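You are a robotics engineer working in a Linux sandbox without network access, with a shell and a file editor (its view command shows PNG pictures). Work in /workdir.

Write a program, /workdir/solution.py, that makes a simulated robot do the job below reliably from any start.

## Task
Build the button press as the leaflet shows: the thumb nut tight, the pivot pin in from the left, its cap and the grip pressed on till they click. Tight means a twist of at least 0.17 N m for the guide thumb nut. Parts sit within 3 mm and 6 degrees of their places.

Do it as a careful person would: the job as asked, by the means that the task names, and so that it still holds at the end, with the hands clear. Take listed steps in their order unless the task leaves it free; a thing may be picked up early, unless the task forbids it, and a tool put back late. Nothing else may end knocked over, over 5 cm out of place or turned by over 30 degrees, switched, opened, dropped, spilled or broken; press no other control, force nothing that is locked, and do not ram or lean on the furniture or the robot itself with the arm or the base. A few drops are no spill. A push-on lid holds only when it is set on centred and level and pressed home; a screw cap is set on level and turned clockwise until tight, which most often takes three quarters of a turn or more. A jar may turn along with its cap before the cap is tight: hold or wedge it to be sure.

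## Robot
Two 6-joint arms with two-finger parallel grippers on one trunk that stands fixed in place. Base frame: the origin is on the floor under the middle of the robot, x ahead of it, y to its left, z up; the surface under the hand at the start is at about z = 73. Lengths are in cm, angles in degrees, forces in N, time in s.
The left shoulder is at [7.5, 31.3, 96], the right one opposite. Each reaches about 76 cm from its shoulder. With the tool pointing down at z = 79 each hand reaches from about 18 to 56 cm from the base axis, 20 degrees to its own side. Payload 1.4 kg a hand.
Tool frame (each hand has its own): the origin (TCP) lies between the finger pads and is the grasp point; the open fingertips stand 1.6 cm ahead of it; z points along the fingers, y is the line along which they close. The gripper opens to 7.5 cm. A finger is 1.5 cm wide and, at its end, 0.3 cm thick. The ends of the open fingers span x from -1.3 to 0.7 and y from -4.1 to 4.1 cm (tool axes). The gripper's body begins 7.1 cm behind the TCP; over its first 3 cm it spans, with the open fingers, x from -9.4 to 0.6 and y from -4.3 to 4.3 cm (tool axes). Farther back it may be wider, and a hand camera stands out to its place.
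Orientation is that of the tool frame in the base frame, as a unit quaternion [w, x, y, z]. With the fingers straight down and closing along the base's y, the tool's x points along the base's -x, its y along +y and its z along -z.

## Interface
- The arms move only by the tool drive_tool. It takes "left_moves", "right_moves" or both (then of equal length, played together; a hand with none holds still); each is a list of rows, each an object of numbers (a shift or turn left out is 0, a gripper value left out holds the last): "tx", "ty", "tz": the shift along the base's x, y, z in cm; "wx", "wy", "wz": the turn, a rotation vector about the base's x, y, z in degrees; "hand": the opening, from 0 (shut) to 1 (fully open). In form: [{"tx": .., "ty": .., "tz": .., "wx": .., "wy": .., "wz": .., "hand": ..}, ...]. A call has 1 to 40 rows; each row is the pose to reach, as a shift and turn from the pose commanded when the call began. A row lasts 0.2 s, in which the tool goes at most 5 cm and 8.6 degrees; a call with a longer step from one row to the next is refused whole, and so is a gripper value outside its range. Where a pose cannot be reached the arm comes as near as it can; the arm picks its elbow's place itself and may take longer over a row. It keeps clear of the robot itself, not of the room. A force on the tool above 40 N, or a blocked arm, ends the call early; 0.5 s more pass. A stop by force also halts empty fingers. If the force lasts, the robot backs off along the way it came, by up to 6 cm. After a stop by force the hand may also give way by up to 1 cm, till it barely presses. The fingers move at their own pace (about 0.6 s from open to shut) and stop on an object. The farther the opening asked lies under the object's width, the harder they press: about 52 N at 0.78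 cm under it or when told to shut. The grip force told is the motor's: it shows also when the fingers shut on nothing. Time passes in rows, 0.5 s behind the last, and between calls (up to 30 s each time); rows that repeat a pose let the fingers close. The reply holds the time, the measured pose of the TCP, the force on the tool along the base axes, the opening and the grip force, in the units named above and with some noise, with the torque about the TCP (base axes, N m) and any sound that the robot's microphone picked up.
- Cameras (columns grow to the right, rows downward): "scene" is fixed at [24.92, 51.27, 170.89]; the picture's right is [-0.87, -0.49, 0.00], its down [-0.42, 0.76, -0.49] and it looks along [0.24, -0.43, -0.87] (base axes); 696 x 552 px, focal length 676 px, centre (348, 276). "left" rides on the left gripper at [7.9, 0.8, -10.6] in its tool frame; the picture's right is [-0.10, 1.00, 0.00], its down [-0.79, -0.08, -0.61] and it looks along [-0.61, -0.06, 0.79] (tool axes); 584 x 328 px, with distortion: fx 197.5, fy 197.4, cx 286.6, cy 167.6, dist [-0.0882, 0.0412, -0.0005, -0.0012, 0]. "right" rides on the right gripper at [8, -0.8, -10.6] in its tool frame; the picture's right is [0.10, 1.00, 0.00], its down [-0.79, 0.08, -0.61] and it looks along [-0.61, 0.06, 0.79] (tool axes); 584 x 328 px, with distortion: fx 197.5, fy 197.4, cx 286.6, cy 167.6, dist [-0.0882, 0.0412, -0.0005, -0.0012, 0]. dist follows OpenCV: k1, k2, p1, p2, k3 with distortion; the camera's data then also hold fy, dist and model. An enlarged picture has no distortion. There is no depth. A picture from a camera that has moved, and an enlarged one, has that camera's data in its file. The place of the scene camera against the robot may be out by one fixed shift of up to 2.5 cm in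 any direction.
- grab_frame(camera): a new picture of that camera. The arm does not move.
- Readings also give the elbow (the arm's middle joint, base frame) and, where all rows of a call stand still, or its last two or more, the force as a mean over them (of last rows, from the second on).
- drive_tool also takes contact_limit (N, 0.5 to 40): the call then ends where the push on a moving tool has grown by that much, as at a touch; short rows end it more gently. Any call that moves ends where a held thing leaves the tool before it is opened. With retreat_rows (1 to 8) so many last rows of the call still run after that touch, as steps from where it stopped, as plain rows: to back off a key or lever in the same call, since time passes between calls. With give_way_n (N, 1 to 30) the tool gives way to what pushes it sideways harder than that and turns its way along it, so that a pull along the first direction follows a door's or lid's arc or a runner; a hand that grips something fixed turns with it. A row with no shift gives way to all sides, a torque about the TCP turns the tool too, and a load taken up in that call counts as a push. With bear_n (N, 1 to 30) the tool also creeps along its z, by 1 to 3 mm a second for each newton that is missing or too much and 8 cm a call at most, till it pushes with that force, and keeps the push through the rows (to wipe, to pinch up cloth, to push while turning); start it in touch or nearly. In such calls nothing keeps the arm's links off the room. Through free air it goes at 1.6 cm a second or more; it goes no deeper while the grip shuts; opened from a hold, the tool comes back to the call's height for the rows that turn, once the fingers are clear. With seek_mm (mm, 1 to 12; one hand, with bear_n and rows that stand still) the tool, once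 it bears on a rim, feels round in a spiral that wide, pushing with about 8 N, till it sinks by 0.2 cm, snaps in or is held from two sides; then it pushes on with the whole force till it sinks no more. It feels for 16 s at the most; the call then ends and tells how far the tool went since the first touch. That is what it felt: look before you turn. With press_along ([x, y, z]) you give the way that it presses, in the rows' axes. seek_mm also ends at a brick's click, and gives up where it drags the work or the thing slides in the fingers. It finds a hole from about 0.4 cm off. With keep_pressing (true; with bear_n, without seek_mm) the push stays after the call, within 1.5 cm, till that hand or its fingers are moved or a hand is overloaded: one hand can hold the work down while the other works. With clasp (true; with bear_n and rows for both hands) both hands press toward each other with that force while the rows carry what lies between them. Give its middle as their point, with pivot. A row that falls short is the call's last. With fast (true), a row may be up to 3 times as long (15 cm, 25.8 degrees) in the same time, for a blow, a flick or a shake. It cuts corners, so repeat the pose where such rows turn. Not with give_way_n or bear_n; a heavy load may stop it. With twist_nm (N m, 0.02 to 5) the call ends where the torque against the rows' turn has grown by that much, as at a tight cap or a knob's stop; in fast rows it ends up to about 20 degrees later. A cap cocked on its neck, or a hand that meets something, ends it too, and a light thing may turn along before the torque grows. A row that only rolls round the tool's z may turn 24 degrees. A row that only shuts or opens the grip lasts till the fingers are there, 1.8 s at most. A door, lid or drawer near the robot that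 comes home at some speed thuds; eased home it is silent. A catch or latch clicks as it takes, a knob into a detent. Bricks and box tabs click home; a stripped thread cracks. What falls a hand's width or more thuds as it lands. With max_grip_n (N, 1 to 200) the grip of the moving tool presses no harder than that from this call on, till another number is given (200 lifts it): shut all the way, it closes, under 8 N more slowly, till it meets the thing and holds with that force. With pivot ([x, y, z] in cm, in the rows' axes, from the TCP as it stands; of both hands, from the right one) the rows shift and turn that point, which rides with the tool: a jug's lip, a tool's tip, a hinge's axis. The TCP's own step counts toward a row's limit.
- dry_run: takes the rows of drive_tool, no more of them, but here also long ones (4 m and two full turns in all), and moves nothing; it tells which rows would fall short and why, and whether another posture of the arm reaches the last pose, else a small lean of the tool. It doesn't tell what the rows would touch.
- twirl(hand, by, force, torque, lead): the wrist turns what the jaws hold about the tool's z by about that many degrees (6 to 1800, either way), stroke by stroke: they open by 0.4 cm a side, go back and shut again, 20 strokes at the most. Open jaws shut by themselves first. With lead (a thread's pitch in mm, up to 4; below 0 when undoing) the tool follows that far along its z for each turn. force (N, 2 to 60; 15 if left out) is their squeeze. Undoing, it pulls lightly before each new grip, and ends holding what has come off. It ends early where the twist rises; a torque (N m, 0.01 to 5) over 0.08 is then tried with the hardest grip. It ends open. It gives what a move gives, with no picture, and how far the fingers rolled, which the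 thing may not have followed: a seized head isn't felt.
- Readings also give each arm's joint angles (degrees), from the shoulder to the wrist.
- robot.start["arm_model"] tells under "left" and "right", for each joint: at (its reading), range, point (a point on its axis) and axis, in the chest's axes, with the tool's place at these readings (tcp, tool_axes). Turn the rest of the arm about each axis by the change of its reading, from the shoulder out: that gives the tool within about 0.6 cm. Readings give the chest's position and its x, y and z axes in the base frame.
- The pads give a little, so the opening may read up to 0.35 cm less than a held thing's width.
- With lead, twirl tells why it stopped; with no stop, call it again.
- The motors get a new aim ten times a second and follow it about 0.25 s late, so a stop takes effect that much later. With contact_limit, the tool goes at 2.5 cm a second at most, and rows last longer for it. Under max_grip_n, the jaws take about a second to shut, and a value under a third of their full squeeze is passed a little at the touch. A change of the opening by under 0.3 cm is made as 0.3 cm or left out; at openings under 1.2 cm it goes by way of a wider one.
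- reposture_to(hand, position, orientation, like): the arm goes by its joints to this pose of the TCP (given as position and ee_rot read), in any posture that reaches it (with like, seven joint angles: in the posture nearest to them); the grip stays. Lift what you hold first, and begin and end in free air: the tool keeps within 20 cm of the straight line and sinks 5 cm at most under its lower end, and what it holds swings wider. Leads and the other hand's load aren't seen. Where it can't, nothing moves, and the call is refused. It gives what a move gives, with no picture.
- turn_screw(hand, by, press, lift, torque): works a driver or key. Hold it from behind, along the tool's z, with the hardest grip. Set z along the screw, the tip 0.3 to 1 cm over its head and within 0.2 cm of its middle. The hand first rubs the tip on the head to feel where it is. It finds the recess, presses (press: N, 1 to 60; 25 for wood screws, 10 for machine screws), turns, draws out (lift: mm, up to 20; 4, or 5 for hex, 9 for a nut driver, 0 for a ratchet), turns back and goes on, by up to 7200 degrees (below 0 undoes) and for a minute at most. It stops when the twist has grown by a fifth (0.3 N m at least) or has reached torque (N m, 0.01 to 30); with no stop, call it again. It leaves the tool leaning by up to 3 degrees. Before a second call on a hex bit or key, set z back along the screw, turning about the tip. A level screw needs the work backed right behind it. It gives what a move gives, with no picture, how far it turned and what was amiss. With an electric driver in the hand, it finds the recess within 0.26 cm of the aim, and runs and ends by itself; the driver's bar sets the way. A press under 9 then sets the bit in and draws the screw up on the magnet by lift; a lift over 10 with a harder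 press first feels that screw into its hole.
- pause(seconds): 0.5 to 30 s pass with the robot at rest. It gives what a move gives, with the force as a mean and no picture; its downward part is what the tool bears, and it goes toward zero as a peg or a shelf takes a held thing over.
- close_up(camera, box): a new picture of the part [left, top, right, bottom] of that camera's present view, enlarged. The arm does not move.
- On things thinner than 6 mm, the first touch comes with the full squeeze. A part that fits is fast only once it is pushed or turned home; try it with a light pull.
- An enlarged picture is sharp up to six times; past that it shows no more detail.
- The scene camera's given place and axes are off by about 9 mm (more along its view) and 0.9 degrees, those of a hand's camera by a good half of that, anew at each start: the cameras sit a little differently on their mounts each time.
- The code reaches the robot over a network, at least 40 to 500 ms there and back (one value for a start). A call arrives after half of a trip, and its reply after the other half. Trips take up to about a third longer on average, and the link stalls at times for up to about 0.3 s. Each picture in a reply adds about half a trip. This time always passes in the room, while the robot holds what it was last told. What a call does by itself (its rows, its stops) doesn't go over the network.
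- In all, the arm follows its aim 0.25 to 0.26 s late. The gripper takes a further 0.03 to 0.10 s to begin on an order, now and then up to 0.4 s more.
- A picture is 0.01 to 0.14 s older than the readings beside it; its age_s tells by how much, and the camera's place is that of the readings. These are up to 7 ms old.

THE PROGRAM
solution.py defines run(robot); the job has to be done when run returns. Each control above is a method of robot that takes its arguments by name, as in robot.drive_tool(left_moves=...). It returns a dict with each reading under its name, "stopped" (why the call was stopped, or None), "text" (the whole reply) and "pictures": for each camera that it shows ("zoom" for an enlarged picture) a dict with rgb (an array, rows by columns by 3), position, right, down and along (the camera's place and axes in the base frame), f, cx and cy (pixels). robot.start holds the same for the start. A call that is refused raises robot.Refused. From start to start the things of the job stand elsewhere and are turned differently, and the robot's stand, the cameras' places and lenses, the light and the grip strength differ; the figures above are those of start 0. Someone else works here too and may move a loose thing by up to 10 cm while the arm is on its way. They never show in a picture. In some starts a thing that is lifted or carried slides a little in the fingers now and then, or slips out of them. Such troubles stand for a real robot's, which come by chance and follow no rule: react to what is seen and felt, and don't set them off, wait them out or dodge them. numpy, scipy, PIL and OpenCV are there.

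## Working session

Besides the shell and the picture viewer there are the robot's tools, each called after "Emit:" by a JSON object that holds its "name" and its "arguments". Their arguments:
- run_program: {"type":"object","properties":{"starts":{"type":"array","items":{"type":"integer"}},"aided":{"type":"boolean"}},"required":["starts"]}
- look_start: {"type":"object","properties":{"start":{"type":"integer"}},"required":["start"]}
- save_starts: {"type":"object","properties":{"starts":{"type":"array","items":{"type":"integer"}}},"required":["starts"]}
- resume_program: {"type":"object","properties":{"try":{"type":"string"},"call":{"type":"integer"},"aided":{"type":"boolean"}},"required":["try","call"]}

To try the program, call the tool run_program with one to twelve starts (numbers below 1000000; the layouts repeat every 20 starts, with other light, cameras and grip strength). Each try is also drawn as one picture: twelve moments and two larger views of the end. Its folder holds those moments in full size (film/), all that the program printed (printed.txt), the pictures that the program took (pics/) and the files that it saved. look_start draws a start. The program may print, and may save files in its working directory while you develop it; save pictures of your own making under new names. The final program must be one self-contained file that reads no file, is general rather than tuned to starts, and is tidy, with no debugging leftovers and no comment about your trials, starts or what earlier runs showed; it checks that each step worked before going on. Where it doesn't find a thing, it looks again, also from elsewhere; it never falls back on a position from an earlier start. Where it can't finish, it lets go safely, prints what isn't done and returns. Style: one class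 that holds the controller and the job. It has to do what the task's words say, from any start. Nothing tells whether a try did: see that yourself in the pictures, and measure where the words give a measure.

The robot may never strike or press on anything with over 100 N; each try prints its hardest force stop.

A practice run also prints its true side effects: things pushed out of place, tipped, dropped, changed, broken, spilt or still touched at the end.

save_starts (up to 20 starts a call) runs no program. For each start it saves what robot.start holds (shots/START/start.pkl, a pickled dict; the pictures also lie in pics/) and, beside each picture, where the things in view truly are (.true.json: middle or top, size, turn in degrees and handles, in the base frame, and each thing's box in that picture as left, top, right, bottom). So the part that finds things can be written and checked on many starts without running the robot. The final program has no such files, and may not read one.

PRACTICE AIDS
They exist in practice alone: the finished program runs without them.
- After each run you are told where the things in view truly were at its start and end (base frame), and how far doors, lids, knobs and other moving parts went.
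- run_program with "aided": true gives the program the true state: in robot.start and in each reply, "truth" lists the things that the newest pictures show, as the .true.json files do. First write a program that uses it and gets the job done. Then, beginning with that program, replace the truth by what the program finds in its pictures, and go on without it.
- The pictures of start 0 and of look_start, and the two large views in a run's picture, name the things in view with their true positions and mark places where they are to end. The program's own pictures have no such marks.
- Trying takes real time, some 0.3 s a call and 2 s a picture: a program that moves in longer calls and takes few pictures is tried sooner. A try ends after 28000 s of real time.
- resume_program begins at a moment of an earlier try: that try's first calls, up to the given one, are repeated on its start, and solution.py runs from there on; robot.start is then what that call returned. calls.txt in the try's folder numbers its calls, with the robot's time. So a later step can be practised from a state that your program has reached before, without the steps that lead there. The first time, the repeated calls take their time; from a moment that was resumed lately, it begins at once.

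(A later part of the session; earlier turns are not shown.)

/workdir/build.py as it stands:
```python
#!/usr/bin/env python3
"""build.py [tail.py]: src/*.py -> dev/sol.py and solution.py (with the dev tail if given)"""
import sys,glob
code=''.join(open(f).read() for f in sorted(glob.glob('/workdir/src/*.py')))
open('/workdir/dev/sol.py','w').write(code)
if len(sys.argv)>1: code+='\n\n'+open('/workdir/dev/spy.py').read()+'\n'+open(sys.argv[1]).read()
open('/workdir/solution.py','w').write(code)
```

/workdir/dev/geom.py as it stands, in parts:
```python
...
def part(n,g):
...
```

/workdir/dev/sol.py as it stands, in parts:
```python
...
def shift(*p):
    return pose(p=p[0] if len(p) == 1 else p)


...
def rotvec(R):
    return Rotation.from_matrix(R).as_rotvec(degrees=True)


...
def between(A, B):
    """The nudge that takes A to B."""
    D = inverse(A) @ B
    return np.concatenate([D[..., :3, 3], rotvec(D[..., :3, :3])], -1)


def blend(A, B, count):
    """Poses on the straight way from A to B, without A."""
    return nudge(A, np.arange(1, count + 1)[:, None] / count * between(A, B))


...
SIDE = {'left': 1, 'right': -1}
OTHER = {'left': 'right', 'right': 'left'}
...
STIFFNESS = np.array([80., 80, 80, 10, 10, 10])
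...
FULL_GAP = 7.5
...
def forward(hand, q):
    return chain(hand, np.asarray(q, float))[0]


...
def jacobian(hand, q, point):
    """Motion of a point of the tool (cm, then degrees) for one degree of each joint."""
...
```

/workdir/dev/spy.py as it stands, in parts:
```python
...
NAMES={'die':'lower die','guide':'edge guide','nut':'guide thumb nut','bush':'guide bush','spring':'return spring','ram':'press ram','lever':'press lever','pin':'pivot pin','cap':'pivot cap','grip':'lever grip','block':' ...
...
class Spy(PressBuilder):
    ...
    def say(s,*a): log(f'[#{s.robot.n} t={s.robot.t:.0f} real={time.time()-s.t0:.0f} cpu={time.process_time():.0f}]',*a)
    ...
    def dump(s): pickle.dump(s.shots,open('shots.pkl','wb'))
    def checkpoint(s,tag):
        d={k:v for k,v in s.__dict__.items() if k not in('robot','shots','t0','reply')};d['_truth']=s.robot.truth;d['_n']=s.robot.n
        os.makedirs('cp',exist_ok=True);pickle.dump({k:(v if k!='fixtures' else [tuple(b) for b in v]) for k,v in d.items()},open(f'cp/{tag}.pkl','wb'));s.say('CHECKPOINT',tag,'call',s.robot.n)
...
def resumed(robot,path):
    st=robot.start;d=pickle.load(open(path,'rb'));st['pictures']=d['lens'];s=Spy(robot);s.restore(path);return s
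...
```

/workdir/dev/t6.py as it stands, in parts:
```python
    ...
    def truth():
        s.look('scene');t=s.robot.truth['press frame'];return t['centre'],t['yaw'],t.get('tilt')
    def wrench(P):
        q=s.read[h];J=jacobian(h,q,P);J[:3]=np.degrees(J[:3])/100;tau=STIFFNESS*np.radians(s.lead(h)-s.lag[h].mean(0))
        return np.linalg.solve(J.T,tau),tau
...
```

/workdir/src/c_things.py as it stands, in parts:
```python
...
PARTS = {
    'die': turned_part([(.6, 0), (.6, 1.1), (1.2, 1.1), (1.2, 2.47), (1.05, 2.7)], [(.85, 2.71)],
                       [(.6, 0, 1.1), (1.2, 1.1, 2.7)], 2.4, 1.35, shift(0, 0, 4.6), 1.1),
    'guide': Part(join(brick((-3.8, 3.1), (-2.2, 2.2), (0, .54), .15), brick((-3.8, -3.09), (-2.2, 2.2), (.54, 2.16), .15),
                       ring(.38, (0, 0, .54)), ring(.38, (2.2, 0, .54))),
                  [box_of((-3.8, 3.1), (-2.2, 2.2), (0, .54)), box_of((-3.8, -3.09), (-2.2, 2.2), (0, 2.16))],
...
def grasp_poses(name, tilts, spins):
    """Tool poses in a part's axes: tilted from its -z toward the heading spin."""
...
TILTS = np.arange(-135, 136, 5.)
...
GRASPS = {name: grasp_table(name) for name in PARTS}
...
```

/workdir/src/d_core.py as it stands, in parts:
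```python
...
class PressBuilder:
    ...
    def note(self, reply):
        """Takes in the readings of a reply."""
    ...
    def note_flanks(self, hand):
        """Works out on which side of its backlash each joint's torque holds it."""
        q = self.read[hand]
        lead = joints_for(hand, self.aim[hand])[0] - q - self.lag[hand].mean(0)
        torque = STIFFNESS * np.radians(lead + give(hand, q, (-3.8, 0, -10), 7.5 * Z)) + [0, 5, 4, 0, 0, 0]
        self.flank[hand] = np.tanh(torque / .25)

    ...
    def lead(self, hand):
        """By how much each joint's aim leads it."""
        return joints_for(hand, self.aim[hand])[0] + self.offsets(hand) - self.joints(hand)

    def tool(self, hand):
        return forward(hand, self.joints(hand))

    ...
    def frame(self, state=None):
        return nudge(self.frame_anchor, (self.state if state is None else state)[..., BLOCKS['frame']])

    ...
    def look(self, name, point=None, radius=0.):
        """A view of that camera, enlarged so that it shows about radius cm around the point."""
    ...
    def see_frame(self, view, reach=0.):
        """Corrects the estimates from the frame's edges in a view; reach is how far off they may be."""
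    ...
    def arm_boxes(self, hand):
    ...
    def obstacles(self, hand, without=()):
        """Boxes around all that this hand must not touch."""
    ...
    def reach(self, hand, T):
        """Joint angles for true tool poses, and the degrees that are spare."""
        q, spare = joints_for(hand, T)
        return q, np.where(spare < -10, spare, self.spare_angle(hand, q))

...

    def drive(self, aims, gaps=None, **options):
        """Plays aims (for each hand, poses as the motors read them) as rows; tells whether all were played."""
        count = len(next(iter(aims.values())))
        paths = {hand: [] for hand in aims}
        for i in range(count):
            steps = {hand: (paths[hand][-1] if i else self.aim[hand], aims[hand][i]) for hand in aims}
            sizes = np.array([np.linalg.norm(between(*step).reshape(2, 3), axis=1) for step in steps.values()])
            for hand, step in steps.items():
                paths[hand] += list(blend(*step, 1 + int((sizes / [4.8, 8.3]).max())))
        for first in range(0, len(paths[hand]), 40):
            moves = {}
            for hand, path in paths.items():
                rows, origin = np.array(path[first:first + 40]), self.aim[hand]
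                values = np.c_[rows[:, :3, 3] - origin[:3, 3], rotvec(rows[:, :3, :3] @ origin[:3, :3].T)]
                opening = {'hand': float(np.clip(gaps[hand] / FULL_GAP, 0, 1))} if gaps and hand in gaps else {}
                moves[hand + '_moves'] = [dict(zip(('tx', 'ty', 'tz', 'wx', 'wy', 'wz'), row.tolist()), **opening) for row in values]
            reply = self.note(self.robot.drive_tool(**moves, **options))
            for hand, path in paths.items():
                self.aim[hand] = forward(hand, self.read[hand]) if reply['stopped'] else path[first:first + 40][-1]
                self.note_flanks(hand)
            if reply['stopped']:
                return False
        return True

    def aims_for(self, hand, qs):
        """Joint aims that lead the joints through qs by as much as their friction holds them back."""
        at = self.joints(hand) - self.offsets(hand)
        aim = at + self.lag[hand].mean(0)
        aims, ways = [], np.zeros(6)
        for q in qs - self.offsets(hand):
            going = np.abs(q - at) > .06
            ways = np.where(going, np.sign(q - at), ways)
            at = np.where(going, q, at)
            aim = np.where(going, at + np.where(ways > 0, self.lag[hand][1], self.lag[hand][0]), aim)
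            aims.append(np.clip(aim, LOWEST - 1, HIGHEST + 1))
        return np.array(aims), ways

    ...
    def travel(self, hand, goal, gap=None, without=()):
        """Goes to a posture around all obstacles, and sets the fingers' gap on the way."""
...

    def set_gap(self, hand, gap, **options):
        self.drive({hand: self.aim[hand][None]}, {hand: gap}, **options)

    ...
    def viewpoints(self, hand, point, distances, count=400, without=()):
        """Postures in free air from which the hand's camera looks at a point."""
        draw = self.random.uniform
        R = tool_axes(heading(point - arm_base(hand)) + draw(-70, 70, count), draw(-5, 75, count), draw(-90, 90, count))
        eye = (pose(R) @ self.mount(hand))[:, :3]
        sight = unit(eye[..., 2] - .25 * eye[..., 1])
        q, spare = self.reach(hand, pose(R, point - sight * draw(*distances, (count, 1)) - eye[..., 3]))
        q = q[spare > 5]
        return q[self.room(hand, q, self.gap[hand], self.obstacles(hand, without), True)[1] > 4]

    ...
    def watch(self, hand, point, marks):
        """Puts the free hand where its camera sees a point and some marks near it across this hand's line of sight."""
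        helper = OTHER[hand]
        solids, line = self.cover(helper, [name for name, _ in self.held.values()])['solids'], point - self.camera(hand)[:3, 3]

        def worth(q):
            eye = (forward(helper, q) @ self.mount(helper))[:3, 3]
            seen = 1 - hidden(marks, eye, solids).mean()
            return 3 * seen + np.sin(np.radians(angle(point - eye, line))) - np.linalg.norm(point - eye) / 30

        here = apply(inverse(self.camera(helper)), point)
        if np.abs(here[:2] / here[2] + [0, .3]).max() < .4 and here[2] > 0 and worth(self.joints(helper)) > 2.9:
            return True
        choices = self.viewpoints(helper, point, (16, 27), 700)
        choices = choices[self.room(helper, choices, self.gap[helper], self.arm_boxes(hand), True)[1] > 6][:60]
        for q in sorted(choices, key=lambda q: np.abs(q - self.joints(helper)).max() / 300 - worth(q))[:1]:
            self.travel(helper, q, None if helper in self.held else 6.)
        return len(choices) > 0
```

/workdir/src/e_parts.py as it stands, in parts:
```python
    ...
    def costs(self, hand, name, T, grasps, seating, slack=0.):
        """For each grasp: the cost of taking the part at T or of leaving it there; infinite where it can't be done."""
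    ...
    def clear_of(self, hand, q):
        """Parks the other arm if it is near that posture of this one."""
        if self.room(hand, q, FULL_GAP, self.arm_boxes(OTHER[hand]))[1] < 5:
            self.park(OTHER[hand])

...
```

```bash
cd /workdir; python - <<'EOF'
def sub(t,a,b,n=1):
    assert t.count(a)>=1,a
    return t.replace(a,b)
t=open('src/d_core.py').read()
t=sub(t,"self.arm_boxes(hand), True)[1] > 6][:60]","self.arm_boxes(hand), True)[1] > 4][:60]")
t=sub(t,"self.obstacles(hand, without), True)[1] > 4]","self.obstacles(hand, without), True)[1] > 3]")
a=t.index("    def drive(");b=t.index("    def aims_for(")
t=t[:a]+'''    def drive(self, aims, gaps=None, **options):
        """Plays aims (for each hand, poses as the motors read them) and gaps as rows; tells whether all were played."""
        count = len(next(iter(aims.values())))
        paths, sources = {hand: [] for hand in aims}, []
        for i in range(count):
            steps = {hand: (paths[hand][-1] if i else self.aim[hand], aims[hand][i]) for hand in aims}
            sizes = np.array([np.linalg.norm(between(*step).reshape(2, 3), axis=1) for step in steps.values()])
            sources += [i] * (1 + int((sizes / [4.8, 8.3]).max()))
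            for hand, step in steps.items():
                paths[hand] += list(blend(*step, sources.count(i)))
        for first in range(0, len(sources), 40):
            moves, chunk = {}, slice(first, first + 40)
            for hand, path in paths.items():
                rows, origin = np.array(path[chunk]), self.aim[hand]
                values = np.c_[rows[:, :3, 3] - origin[:3, 3], rotvec(rows[:, :3, :3] @ origin[:3, :3].T)]
                if gaps and hand in gaps:
                    values = np.c_[values, np.clip(np.broadcast_to(gaps[hand], count)[sources[chunk]] / FULL_GAP, 0, 1)]
                moves[hand + '_moves'] = [dict(zip(('tx', 'ty', 'tz', 'wx', 'wy', 'wz', 'hand'), row)) for row in values.tolist()]
            reply = self.note(self.robot.drive_tool(**moves, **options))
            for hand, path in paths.items():
                self.aim[hand] = forward(hand, self.read[hand]) if reply['stopped'] else path[chunk][-1]
                self.note_flanks(hand)
            if reply['stopped']:
                return False
        return True

'''+t[b:]
t=sub(t,'''    def set_gap(''','''    def wrench(self, hand, point=(0, 0, 0)):
        """The force and the torque (N m) about a point of the tool that the joints' lag tells of."""
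        J = jacobian(hand, self.read[hand], point)
        J[:3] = np.degrees(J[:3]) / 100
        low, high = self.lag[hand]
        lag = np.radians(self.lead(hand) - (low + high) / 2)
        scale = np.array([5, 5, 5, .6, .6, .6])
        A = (J * scale[:, None]).T / STIFFNESS[:, None] / np.radians(.5)
        return scale * np.linalg.solve(A.T @ A + np.eye(6), A.T @ lag / np.radians(.5))

    def set_gap(''')
open('src/d_core.py','w').write(t)
t=open('src/e_parts.py').read()
t=sub(t,"self.arm_boxes(OTHER[hand]))[1] < 5:","self.arm_boxes(OTHER[hand]))[1] < 3.5:")
open('src/e_parts.py','w').write(t)
EOF
cat > dev/t7.py <<'EOF'
def run(robot):
    s=resumed(robot,'/workdir/runs/022_start12/cp/nut.pkl');part=PARTS['nut']
    try:
        T=s.frame()@part.seat@shift(0,0,.3);plans=[]
        for h in SIDE:
            c=s.costs(h,'nut',T,GRASPS['nut'],True)
            for n in range(4,13):
                w=np.max([np.roll(c,-k,1) for k in range(n+1)],0)+np.abs(TILTS)[:,None]/90-n/6
                i,j=np.unravel_index(w.argmin(),w.shape);plans.append((w.min(),h,TILTS[i],j*10-180,n))
        _,h,tilt,low,n=min(plans);s.say(h,tilt,low,n)
        G=grasp_poses('nut',np.full(2*n+1,tilt),low+np.arange(2*n+1)*5.)[::2][::-1]
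        s.travel(h,s.reach(h,T@G[0])[0],3.5,['nut']);s.see_frame(s.look(h,T[:3,3],8));z=.6;tight=0
        for k in range(40):
            T=s.frame()@part.seat@shift(0,0,z);qs=s.reach(h,T@G)[0]
            rows=np.r_[qs[::-1] if k else qs[:1],qs[:1],qs[1:]];gaps=np.r_[[3.3]*(len(qs) if k else 1),[0]*len(qs)]
            aims=forward(h,s.aims_for(h,rows)[0])
            if k: aims=np.r_[s.aim[h][None],aims];gaps=np.r_[3.3,gaps]
            s.drive({h:aims},{h:gaps},max_grip_n=15);r=s.reply
            w=s.wrench(h,(0,0,.7));off=between(T@G[-1],s.tool(h))
            s.look(h,T[:3,3],3);t=s.robot.truth[NAMES['nut']];s.say(k,'w',w.round(2),'off',off,r[h+'_torque'],r[h+'_gripper_force'],s.gap[h],t['centre'][2],t['yaw'])
            z=t['centre'][2]-73-.95-6.24
            tight+=w[5]<-.2 and z<.15
            if tight>=3: break
        s.checkpoint('tight')
    finally: s.dump()
EOF
python build.py dev/t7.py; grep 'CHECKPOINT nut' runs/022_start12/log.txt
```

```text
[#168 t=295 real=239 cpu=15] CHECKPOINT nut_in call 168
[#172 t=300 real=243 cpu=15] CHECKPOINT nut call 172
```

Emit:
{"name": "resume_program", "arguments": {"try": "022_start12", "call": 172, "aided": true}}

```text
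start 12: the program ran to its end; ended at 532 s after 52 calls; force stops 0; side effects: press nut is still touched; picture: runs/023_start12/film.png
truly, at the start (base frame, cm): press frame middle [54.0, -9.7, 85.1], turned -91.0 degrees; lower die middle [47.6, 16.0, 76.4], turned -117.0 degrees; guide bush middle [38.1, 2.4, 74.8], turned 161.0 degrees; return spring middle [53.1, 6.9, 74.2], turned -116.0 degrees; press ram middle [59.6, 26.8, 78.0], turned 88.0 degrees; press lever middle [41.1, -35.8, 74.0], turned -2.0 degrees; pivot pin middle [50.1, 20.9, 77.0], turned -117.0 degrees; edge guide middle [59.1, -28.4, 74.1], turned 142.0 degrees; pivot cap middle [42.8, -23.5, 73.8], turned -103.0 degrees; lever grip middle [51.7, -53.9, 74.4], turned -112.0 degrees; guide thumb nut middle [58.4, -36.2, 73.9], turned -70.0 degrees; die block middle [50.1, 20.9, 74.6], turned -117.0 degrees; pink coat button middle [61.2, 53.2, 74.2], turned 146.0 degrees; blue coat button middle [61.3, 57.5, 74.2], turned -82.0 degrees
truly, at the end (base frame, cm): press frame middle [54.0, -9.7, 85.1], turned -91.0 degrees; lower die middle [49.7, -7.8, 78.9], turned -169.0 degrees; guide bush middle [38.1, 2.4, 74.8], turned 161.0 degrees; return spring middle [53.1, 6.9, 74.2], turned -116.0 degrees; press ram middle [59.6, 26.8, 78.0], turned 88.0 degrees; press lever middle [41.1, -35.8, 74.0], turned -2.0 degrees; pivot pin middle [50.0, 21.0, 77.0], turned -118.0 degrees; edge guide middle [49.6, -14.2, 79.8], turned -91.0 degrees; pivot cap middle [42.8, -23.5, 73.8], turned -103.0 degrees; lever grip middle [51.7, -53.9, 74.4], turned -112.0 degrees; guide thumb nut middle [49.6, -14.5, 80.3], turned 163.0 degrees; die block middle [50.0, 21.0, 74.6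], turned -118.0 degrees
```

```bash
cd /workdir; d=$(ls -d runs/* | tail -1); cat $d/log.txt | cut -c1-200
```

```text
[#172 t=300 real=0 cpu=1] right 55.0 110 8
   v0 right frame ok 0.45 [-0.02  0.01 -0.02  0.    0.03 -0.04]
[#176 t=313 real=11 cpu=1] 0 w [-4.21  0.57  2.52 -0.1  -0.55 -0.48] off [-0.09 -0.01  0.09 -0.51  0.26 -0.16] [0.1, 0.01, 0.11] 10.9 2.42 80.8 -121.0
[#178 t=322 real=19 cpu=1] 1 w [-3.31  1.09  1.43 -0.17 -0.51 -0.51] off [-0.4  -0.01 -0.   -0.62 -0.29 -0.01] [-0.01, 0.13, 0.1] 12.5 2.38 80.8 158.0
[#180 t=331 real=27 cpu=1] 2 w [-2.48  0.89  0.81 -0.08 -0.51 -0.4 ] off [-0.3   0.02 -0.08 -0.38 -0.02  0.03] [0.06, 0.04, 0.09] 14.2 2.42 80.8 79.0
[#182 t=340 real=36 cpu=2] 3 w [-2.97  0.64  1.5  -0.1  -0.4  -0.38] off [-0.39  0.02 -0.01 -0.35 -0.38 -0.01] [-0.02, -0.05, 0.13] 12.6 2.38 80.8 4.0
[#184 t=349 real=44 cpu=2] 4 w [-2.53  1.33  1.15 -0.2  -0.37 -0.52] off [-0.4   0.   -0.06 -0.66 -0.43 -0.14] [-0.04, 0.07, 0.05] 14.9 2.42 80.7 -76.0
[#186 t=359 real=52 cpu=2] 5 w [-2.86  1.01  1.65 -0.17 -0.36 -0.46] off [-0.3   0.   -0.02 -0.51 -0.28 -0.06] [0.0, 0.13, 0.07] 13.2 2.42 80.7 -154.0
[#188 t=368 real=60 cpu=2] 6 w [-2.23  1.13  0.78 -0.16 -0.45 -0.39] off [-0.33 -0.01 -0.1  -0.37 -0.16  0.29] [0.01, 0.1, 0.11] 13.5 2.38 80.7 126.0
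[#190 t=377 real=68 cpu=2] 7 w [-2.4   0.78  1.46 -0.13 -0.24 -0.34] off [-0.43 -0.02 -0.05 -0.17 -0.62  0.02] [-0.03, 0.1, 0.1] 14.4 2.42 80.7 47.0
[#192 t=386 real=76 cpu=2] 8 w [-3.85  0.3   2.47 -0.09 -0.35 -0.37] off [-0.39 -0.01  0.09 -0.24 -0.51 -0.08] [0.0, 0.04, 0.1] 12.2 2.38 80.7 -28.0
[#194 t=395 real=84 cpu=2] 9 w [-3.19  0.42  1.66 -0.06 -0.51 -0.32] off [-0.18  0.01 -0.01 -0.18  0.12  0.22] [-0.02, 0.12, 0.12] 14.2 2.42 80.6 -109.0
[#196 t=404 real=91 cpu=2] 10 w [-2.57  1.03  1.69 -0.17 -0.21 -0.46] off [-0.42 -0.01 -0.03 -0.44 -0.66 -0.27] [-0.06, 0.03, 0.1] 13.2 2.42 80.6 174.0
[#198 t=413 real=100 cpu=2] 11 w [-2.99  1.08  1.13 -0.16 -0.55 -0.46] off [-0.32 -0.01 -0.04 -0.54 -0.06  0.24] [0.08, 0.05, 0.09] 13.5 2.38 80.6 95.0
[#200 t=422 real=108 cpu=2] 12 w [-3.14  0.34  1.86 -0.05 -0.45 -0.29] off [-0.14 -0.   -0.   -0.08  0.14  0.16] [0.09, 0.08, 0.12] 15.0 2.42 80.6 15.0
[#202 t=431 real=116 cpu=2] 13 w [-3.41  0.4   1.77 -0.03 -0.44 -0.35] off [-0.4  -0.02  0.03 -0.14 -0.34 -0.11] [-0.04, 0.05, 0.05] 11.9 2.38 80.5 -57.0
[#204 t=440 real=123 cpu=2] 14 w [-3.6   0.91  1.64 -0.14 -0.57 -0.5 ] off [-0.3   0.01  0.02 -0.64 -0.04  0.02] [0.11, -0.11, 0.11] 14.6 2.42 80.5 -137.0
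[#206 t=449 real=132 cpu=2] 15 w [-2.25  0.94  0.54 -0.04 -0.5  -0.4 ] off [-0.36  0.   -0.11 -0.32 -0.1  -0.14] [0.0, 0.14, 0.01] 14.0 2.42 80.5 146.0
[#208 t=458 real=141 cpu=2] 16 w [-3.69  0.57  2.1  -0.14 -0.5  -0.39] off [-0.22  0.    0.05 -0.37 -0.01  0.31] [0.06, 0.05, 0.12] 13.5 2.38 80.5 66.0
[#210 t=467 real=149 cpu=2] 17 w [-2.97  1.05  1.61 -0.21 -0.4  -0.45] off [-0.34 -0.01 -0.02 -0.51 -0.31  0.21] [0.05, 0.02, 0.1] 14.5 2.42 80.5 -14.0
[#212 t=477 real=157 cpu=2] 18 w [-3.54  0.58  2.19 -0.12 -0.37 -0.42] off [-0.34  0.01  0.05 -0.4  -0.36 -0.12] [0.02, 0.01, 0.09] 12.2 2.38 80.4 -87.0
[#214 t=486 real=166 cpu=2] 19 w [-2.76  1.11  1.37 -0.17 -0.4  -0.46] off [-0.34 -0.02 -0.04 -0.46 -0.29  0.04] [-0.05, 0.13, 0.1] 14.6 2.42 80.4 -167.0
[#216 t=495 real=174 cpu=2] 20 w [-2.62  0.68  1.41 -0.07 -0.43 -0.36] off [-0.14  0.02 -0.06 -0.29  0.15 -0.  ] [0.08, -0.01, 0.15] 13.5 2.42 80.4 117.0
[#218 t=504 real=182 cpu=2] 21 w [-3.34  0.67  1.83 -0.14 -0.46 -0.4 ] off [-0.28  0.02  0.02 -0.42 -0.15  0.18] [0.18, 0.01, 0.09] 13.3 2.38 80.4 36.0
[#220 t=513 real=191 cpu=2] 22 w [-3.18  0.29  2.21 -0.11 -0.33 -0.28] off [-0.25  0.01  0.03 -0.1  -0.24  0.29] [0.04, 0.01, 0.06] 14.8 2.42 80.3 -43.0
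[#222 t=522 real=200 cpu=2] 23 w [-3.25  0.52  2.1  -0.13 -0.34 -0.37] off [-0.33  0.01  0.03 -0.29 -0.39  0.1 ] [0.05, 0.11, 0.12] 12.2 2.38 80.3 -117.0
[#224 t=532 real=209 cpu=2] 24 w [-3.    0.53  1.76 -0.08 -0.37 -0.36] off [-0.31  0.02 -0.   -0.26 -0.26 -0.05] [0.1, 0.02, 0.12] 14.4 2.42 80.3 163.0
[#224 t=532 real=209 cpu=2] CHECKPOINT tight call 224
```

```bash
cd /workdir; ls; wc -l src/*.py dev/*.py; cat build.py; cat src/a_space.py
```

```text
build.py
dev
pics
runs
shots
solution.py
src
start0
   239 src/a_space.py
   259 src/b_vision.py
   171 src/c_things.py
   517 src/d_core.py
   316 src/e_parts.py
    32 dev/ba.py
    44 dev/ba2.py
    77 dev/base.py
    48 dev/geom.py
    60 dev/kin.py
    24 dev/lay.py
    16 dev/mont.py
    18 dev/off.py
    14 dev/plot.py
    12 dev/show.py
  1502 dev/sol.py
    87 dev/spy.py
    15 dev/t1.py
    22 dev/t2.py
    21 dev/t3.py
    15 dev/t4.py
    21 dev/t5.py
    29 dev/t6.py
    25 dev/t7.py
   141 dev/vis.py
  3725 total
#!/usr/bin/env python3
"""build.py [tail.py]: src/*.py -> dev/sol.py and solution.py (with the dev tail if given)"""
import sys,glob
code=''.join(open(f).read() for f in sorted(glob.glob('/workdir/src/*.py')))
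open('/workdir/dev/sol.py','w').write(code)
if len(sys.argv)>1: code+='\n\n'+open('/workdir/dev/spy.py').read()+'\n'+open(sys.argv[1]).read()
open('/workdir/solution.py','w').write(code)
"""Builds the button press of the leaflet with two arms. Lengths in cm, angles in degrees, forces in N."""
from collections import namedtuple

import cv2
import numpy as np
from scipy.spatial import ConvexHull
from scipy.spatial.transform import Rotation

# ---------------------------------------------------------------- poses

X, Y, Z = np.eye(3)


def unit(v):
    v = np.asarray(v, float)
    return v / np.maximum(np.linalg.norm(v, axis=-1, keepdims=True), 1e-12)


def turn(axis, degrees):
    """Rotation matrices about the axis of that number."""
    a = np.radians(np.asarray(degrees, float))
    i, j = (axis + 1) % 3, (axis + 2) % 3
    R = np.zeros(a.shape + (3, 3))
    R[..., axis, axis] = 1
    R[..., i, i] = R[..., j, j] = np.cos(a)
    R[..., j, i] = np.sin(a)
    R[..., i, j] = -np.sin(a)
    return R


def pose(R=np.eye(3), p=(0, 0, 0)):
    R, p = np.asarray(R, float), np.asarray(p, float)
    T = np.zeros(np.broadcast_shapes(R.shape[:-2], p.shape[:-1]) + (4, 4))
    T[..., :3, :3], T[..., :3, 3], T[..., 3, 3] = R, p, 1
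    return T


def shift(*p):
    return pose(p=p[0] if len(p) == 1 else p)


def inverse(T):
    R = np.swapaxes(T[..., :3, :3], -1, -2)
    return pose(R, -(R @ T[..., :3, 3:])[..., 0])


def apply(T, points):
    """Points carried by a pose; many poses give one set of points each."""
    points = np.asarray(points, float)
    return points @ np.swapaxes(T[..., :3, :3], -1, -2) + (T[..., :3, 3] if points.ndim == 1 else T[..., None, :3, 3])


def rotvec(R):
    return Rotation.from_matrix(R).as_rotvec(degrees=True)


def rotation(v):
    return Rotation.from_rotvec(v, degrees=True).as_matrix()


def nudge(T, d):
    """The pose moved by a shift and a turn in its own axes."""
    return T @ pose(rotation(d[..., 3:]), d[..., :3])


def between(A, B):
    """The nudge that takes A to B."""
    D = inverse(A) @ B
    return np.concatenate([D[..., :3, 3], rotvec(D[..., :3, :3])], -1)


def blend(A, B, count):
    """Poses on the straight way from A to B, without A."""
    return nudge(A, np.arange(1, count + 1)[:, None] / count * between(A, B))


def along(z, at=(0, 0, 0)):
    """A pose whose z axis is the given one."""
    z = unit(z)
    x = unit(np.cross(Y if abs(z[1]) < .9 else -Z, z))
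    return pose(np.array([x, np.cross(z, x), z]).T, at)


def heading(v):
    return np.degrees(np.arctan2(v[..., 1], v[..., 0]))


def angle(a, b):
    return np.degrees(np.arccos(np.clip((unit(a) * unit(b)).sum(-1), -1, 1)))


def wrap(degrees):
    return (degrees + 180) % 360 - 180


# ---------------------------------------------------------------- the arms

SIDE = {'left': 1, 'right': -1}
OTHER = {'left': 'right', 'right': 'left'}
LOWEST = np.array([-148., -88, 2, -88, -88, -118])
HIGHEST = np.array([148., 118, 175, 88, 88, 118])
STIFFNESS = np.array([80., 80, 80, 10, 10, 10])
UPPER_ARM, FOREARM, ELBOW_BEND, WRIST_LINK = 26.4, 25.224, 13.761, 7.4
WRIST_TO_TOOL = np.array([4.4, 0, 16.63])
FINGERS_DOWN = np.diag([-1., 1, -1])
FULL_GAP = 7.5


def arm_base(hand):
    return np.array([6, 30 * SIDE[hand], 96.])


def chain(hand, q):
    """Tool pose, shoulder, elbow, end of the forearm and wrist for joint angles."""
    a = np.radians(q)
    out = np.stack([np.cos(a[..., 0]), np.sin(a[..., 0]), 0 * a[..., 0]], -1)

    def link(pitch):
        return np.sin(pitch)[..., None] * out + np.cos(pitch)[..., None] * Z

    pitch = a[..., 1:4].sum(-1)
    shoulder = arm_base(hand) + 2 * out
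    elbow = shoulder + UPPER_ARM * link(a[..., 1])
    cuff = elbow + FOREARM * link(a[..., 1] + a[..., 2] - np.radians(ELBOW_BEND))
    wrist = cuff + WRIST_LINK * link(pitch)
    R = turn(2, q[..., 0]) @ turn(1, np.degrees(pitch) - 180) @ turn(0, q[..., 4]) @ turn(2, q[..., 5]) @ FINGERS_DOWN
    return pose(R, wrist + R @ WRIST_TO_TOOL), shoulder, elbow, cuff, wrist


def forward(hand, q):
    return chain(hand, np.asarray(q, float))[0]


def joints_for(hand, T):
    """Joint angles for tool poses, and the degrees left to the nearest limit (below 0: out of reach)."""
    R = T[..., :3, :3]
    wrist = T[..., :3, 3] - R @ WRIST_TO_TOOL - arm_base(hand)
    swing = heading(wrist)
    M = turn(2, -swing) @ R @ FINGERS_DOWN
    pitch = np.arctan2(M[..., 0, 2], M[..., 2, 2])
    out = np.hypot(wrist[..., 0], wrist[..., 1]) - 2 + WRIST_LINK * np.sin(pitch)
    up = wrist[..., 2] + WRIST_LINK * np.cos(pitch)
    cos = (out ** 2 + up ** 2 - UPPER_ARM ** 2 - FOREARM ** 2) / (2 * UPPER_ARM * FOREARM)
    bend = np.arccos(np.clip(cos, -1, 1))
    lift = np.degrees(np.arctan2(out, up) - np.arctan2(FOREARM * np.sin(bend), UPPER_ARM + FOREARM * np.cos(bend)))
    elbow = np.degrees(bend) + ELBOW_BEND
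    q = np.stack([swing, lift, elbow, np.degrees(pitch) + 180 - lift - elbow,
                  -np.degrees(np.arcsin(np.clip(M[..., 1, 2], -1, 1))),
                  np.degrees(np.arctan2(M[..., 1, 0], M[..., 1, 1]))], -1)
    spare = np.minimum(q - LOWEST, HIGHEST - q).min(-1)
    return q, np.minimum(spare, np.where(cos > 1, -10 - 100 * (cos - 1), (np.degrees(bend) - 18) / 2))


def jacobian(hand, q, point):
    """Motion of a point of the tool (cm, then degrees) for one degree of each joint."""
    T, shoulder, elbow, cuff, wrist = chain(hand, q)
    R = turn(2, q[0])
    axes = np.array([Z, R[:, 1], R[:, 1], R[:, 1], R @ turn(1, q[1:4].sum() - 180)[:, 0], -T[:3, 2]])
    arms = apply(T, point) - np.array([arm_base(hand), shoulder, elbow, cuff, wrist, wrist])
    return np.r_[np.radians(np.cross(axes, arms)).T, axes.T]


def give(hand, q, point, force, torque=(0, 0, 0)):
    """Degrees by which the joints' aims must lead so that a point of the tool pushes with that force."""
    J = jacobian(hand, q, point)
    return np.degrees((np.degrees(J[:3]).T @ force / 100 + J[3:].T @ torque) / STIFFNESS)


def tool_axes(yaw, tilt, roll=0):
    """Fingers down, tilted forward toward the heading yaw, and rolled about themselves."""
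    return turn(2, yaw) @ turn(1, -np.asarray(tilt, float)) @ turn(2, roll) @ FINGERS_DOWN


FINGER = np.array([  # z, lowest x, thickness
    (1.6, -.6, .35), (1.1, -1.05, .42), (.5, -1.6, .52), (-.4, -2.45, .68), (-1.4, -3.4, .85),
    (-2.6, -4.65, 1.45), (-3.9, -6, 2.1), (-5.2, -7.35, 2.7), (-6.5, -8.7, 3.3)])
FINGER_EDGE = .65


def hand_balls(hand, gap):
    """Balls that cover a hand: middle in tool axes, radius, and the spare room that counts as ample."""
    rows = [(x, side * (gap / 2 + y), z, .05 + .06 * (1.6 - z), .1 + .15 * (1.6 - z))
            for z, low, thick in FINGER for x in np.linspace(low, FINGER_EDGE, 2 + int(-low / 1.6))
            for y in (0, thick) for side in (-1, 1)]
    rows += [(x, y, z, .5, 1.2) for x in np.linspace(-9.4, .6, 5) for y in np.linspace(-4.3, 4.3, 5) for z in (-7.1, -10.1)]
    rows += [(-4.4, 0, z, 4, 1.5) for z in (-12, -15, -18)]
    rows += [(x, .09 * x * SIDE[hand], -12.4, 1, 1) for x in np.linspace(0, 7, 6)]
    return np.array(rows + [(8.7, .8 * SIDE[hand], -11.7, 2.1, 1)])


def arm_balls(hand, q):
    """Middles of the balls that cover the arm's links; each has the radius LINK_RADIUS."""
    _, shoulder, elbow, cuff, wrist = chain(hand, q)
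    outward = turn(2, q[..., 0]) @ turn(1, q[..., 1:4].sum(-1) - 180)[..., :1]
    return np.stack([elbow + (cuff - elbow) * f for f in np.linspace(0, 1, 6)]
                    + [(shoulder + elbow) / 2, wrist, wrist + 4.5 * outward[..., 0]], -2)


LINK_RADIUS = 4.8

# ---------------------------------------------------------------- obstacles

Box = namedtuple('Box', 'pose half round')


def box_of(x, y, z, rounding=0.):
    low, high = np.array([x, y, z], float).T
    return Box(shift((low + high) / 2), (high - low) / 2, rounding)


def post(radius, z, x=0., y=0.):
    return box_of((x - radius, x + radius), (y - radius, y + radius), z, radius)


def bar(a, b, radius):
    return Box(along(b - a, (a + b) / 2), np.array([radius, radius, np.linalg.norm(b - a) / 2 + radius]), radius)


def boxes_at(T, boxes):
    return [b._replace(pose=T @ b.pose) for b in boxes]


def distance(points, boxes, far=9.):
    """Signed distance of points to the nearest box, up to far."""
    flat = points.reshape(-1, 3).astype(np.float32)
    best = np.full(len(flat), far, np.float32)
    columns = np.ascontiguousarray(flat.T)
    for b in boxes:
        middle, reach = b.pose[:3, 3], np.abs(b.pose[:3, :3]) @ b.half + far
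        near = np.flatnonzero((np.abs(columns - np.float32(middle)[:, None]) < reach[:, None]).all(0))
        if len(near):
            local = np.float32(b.pose[:3, :3].T) @ (columns[:, near] - np.float32(middle)[:, None])
            x, y, z = np.abs(local) - np.float32(b.half - [b.round, b.round, 0])[:, None]
            side = np.hypot(np.maximum(x, 0), np.maximum(y, 0)) + np.minimum(np.maximum(x, y), 0) - np.float32(b.round)
            d = np.hypot(np.maximum(side, 0), np.maximum(z, 0)) + np.minimum(np.maximum(side, z), 0)
            best[near] = np.minimum(best[near], d)
    return best.reshape(points.shape[:-1])
```

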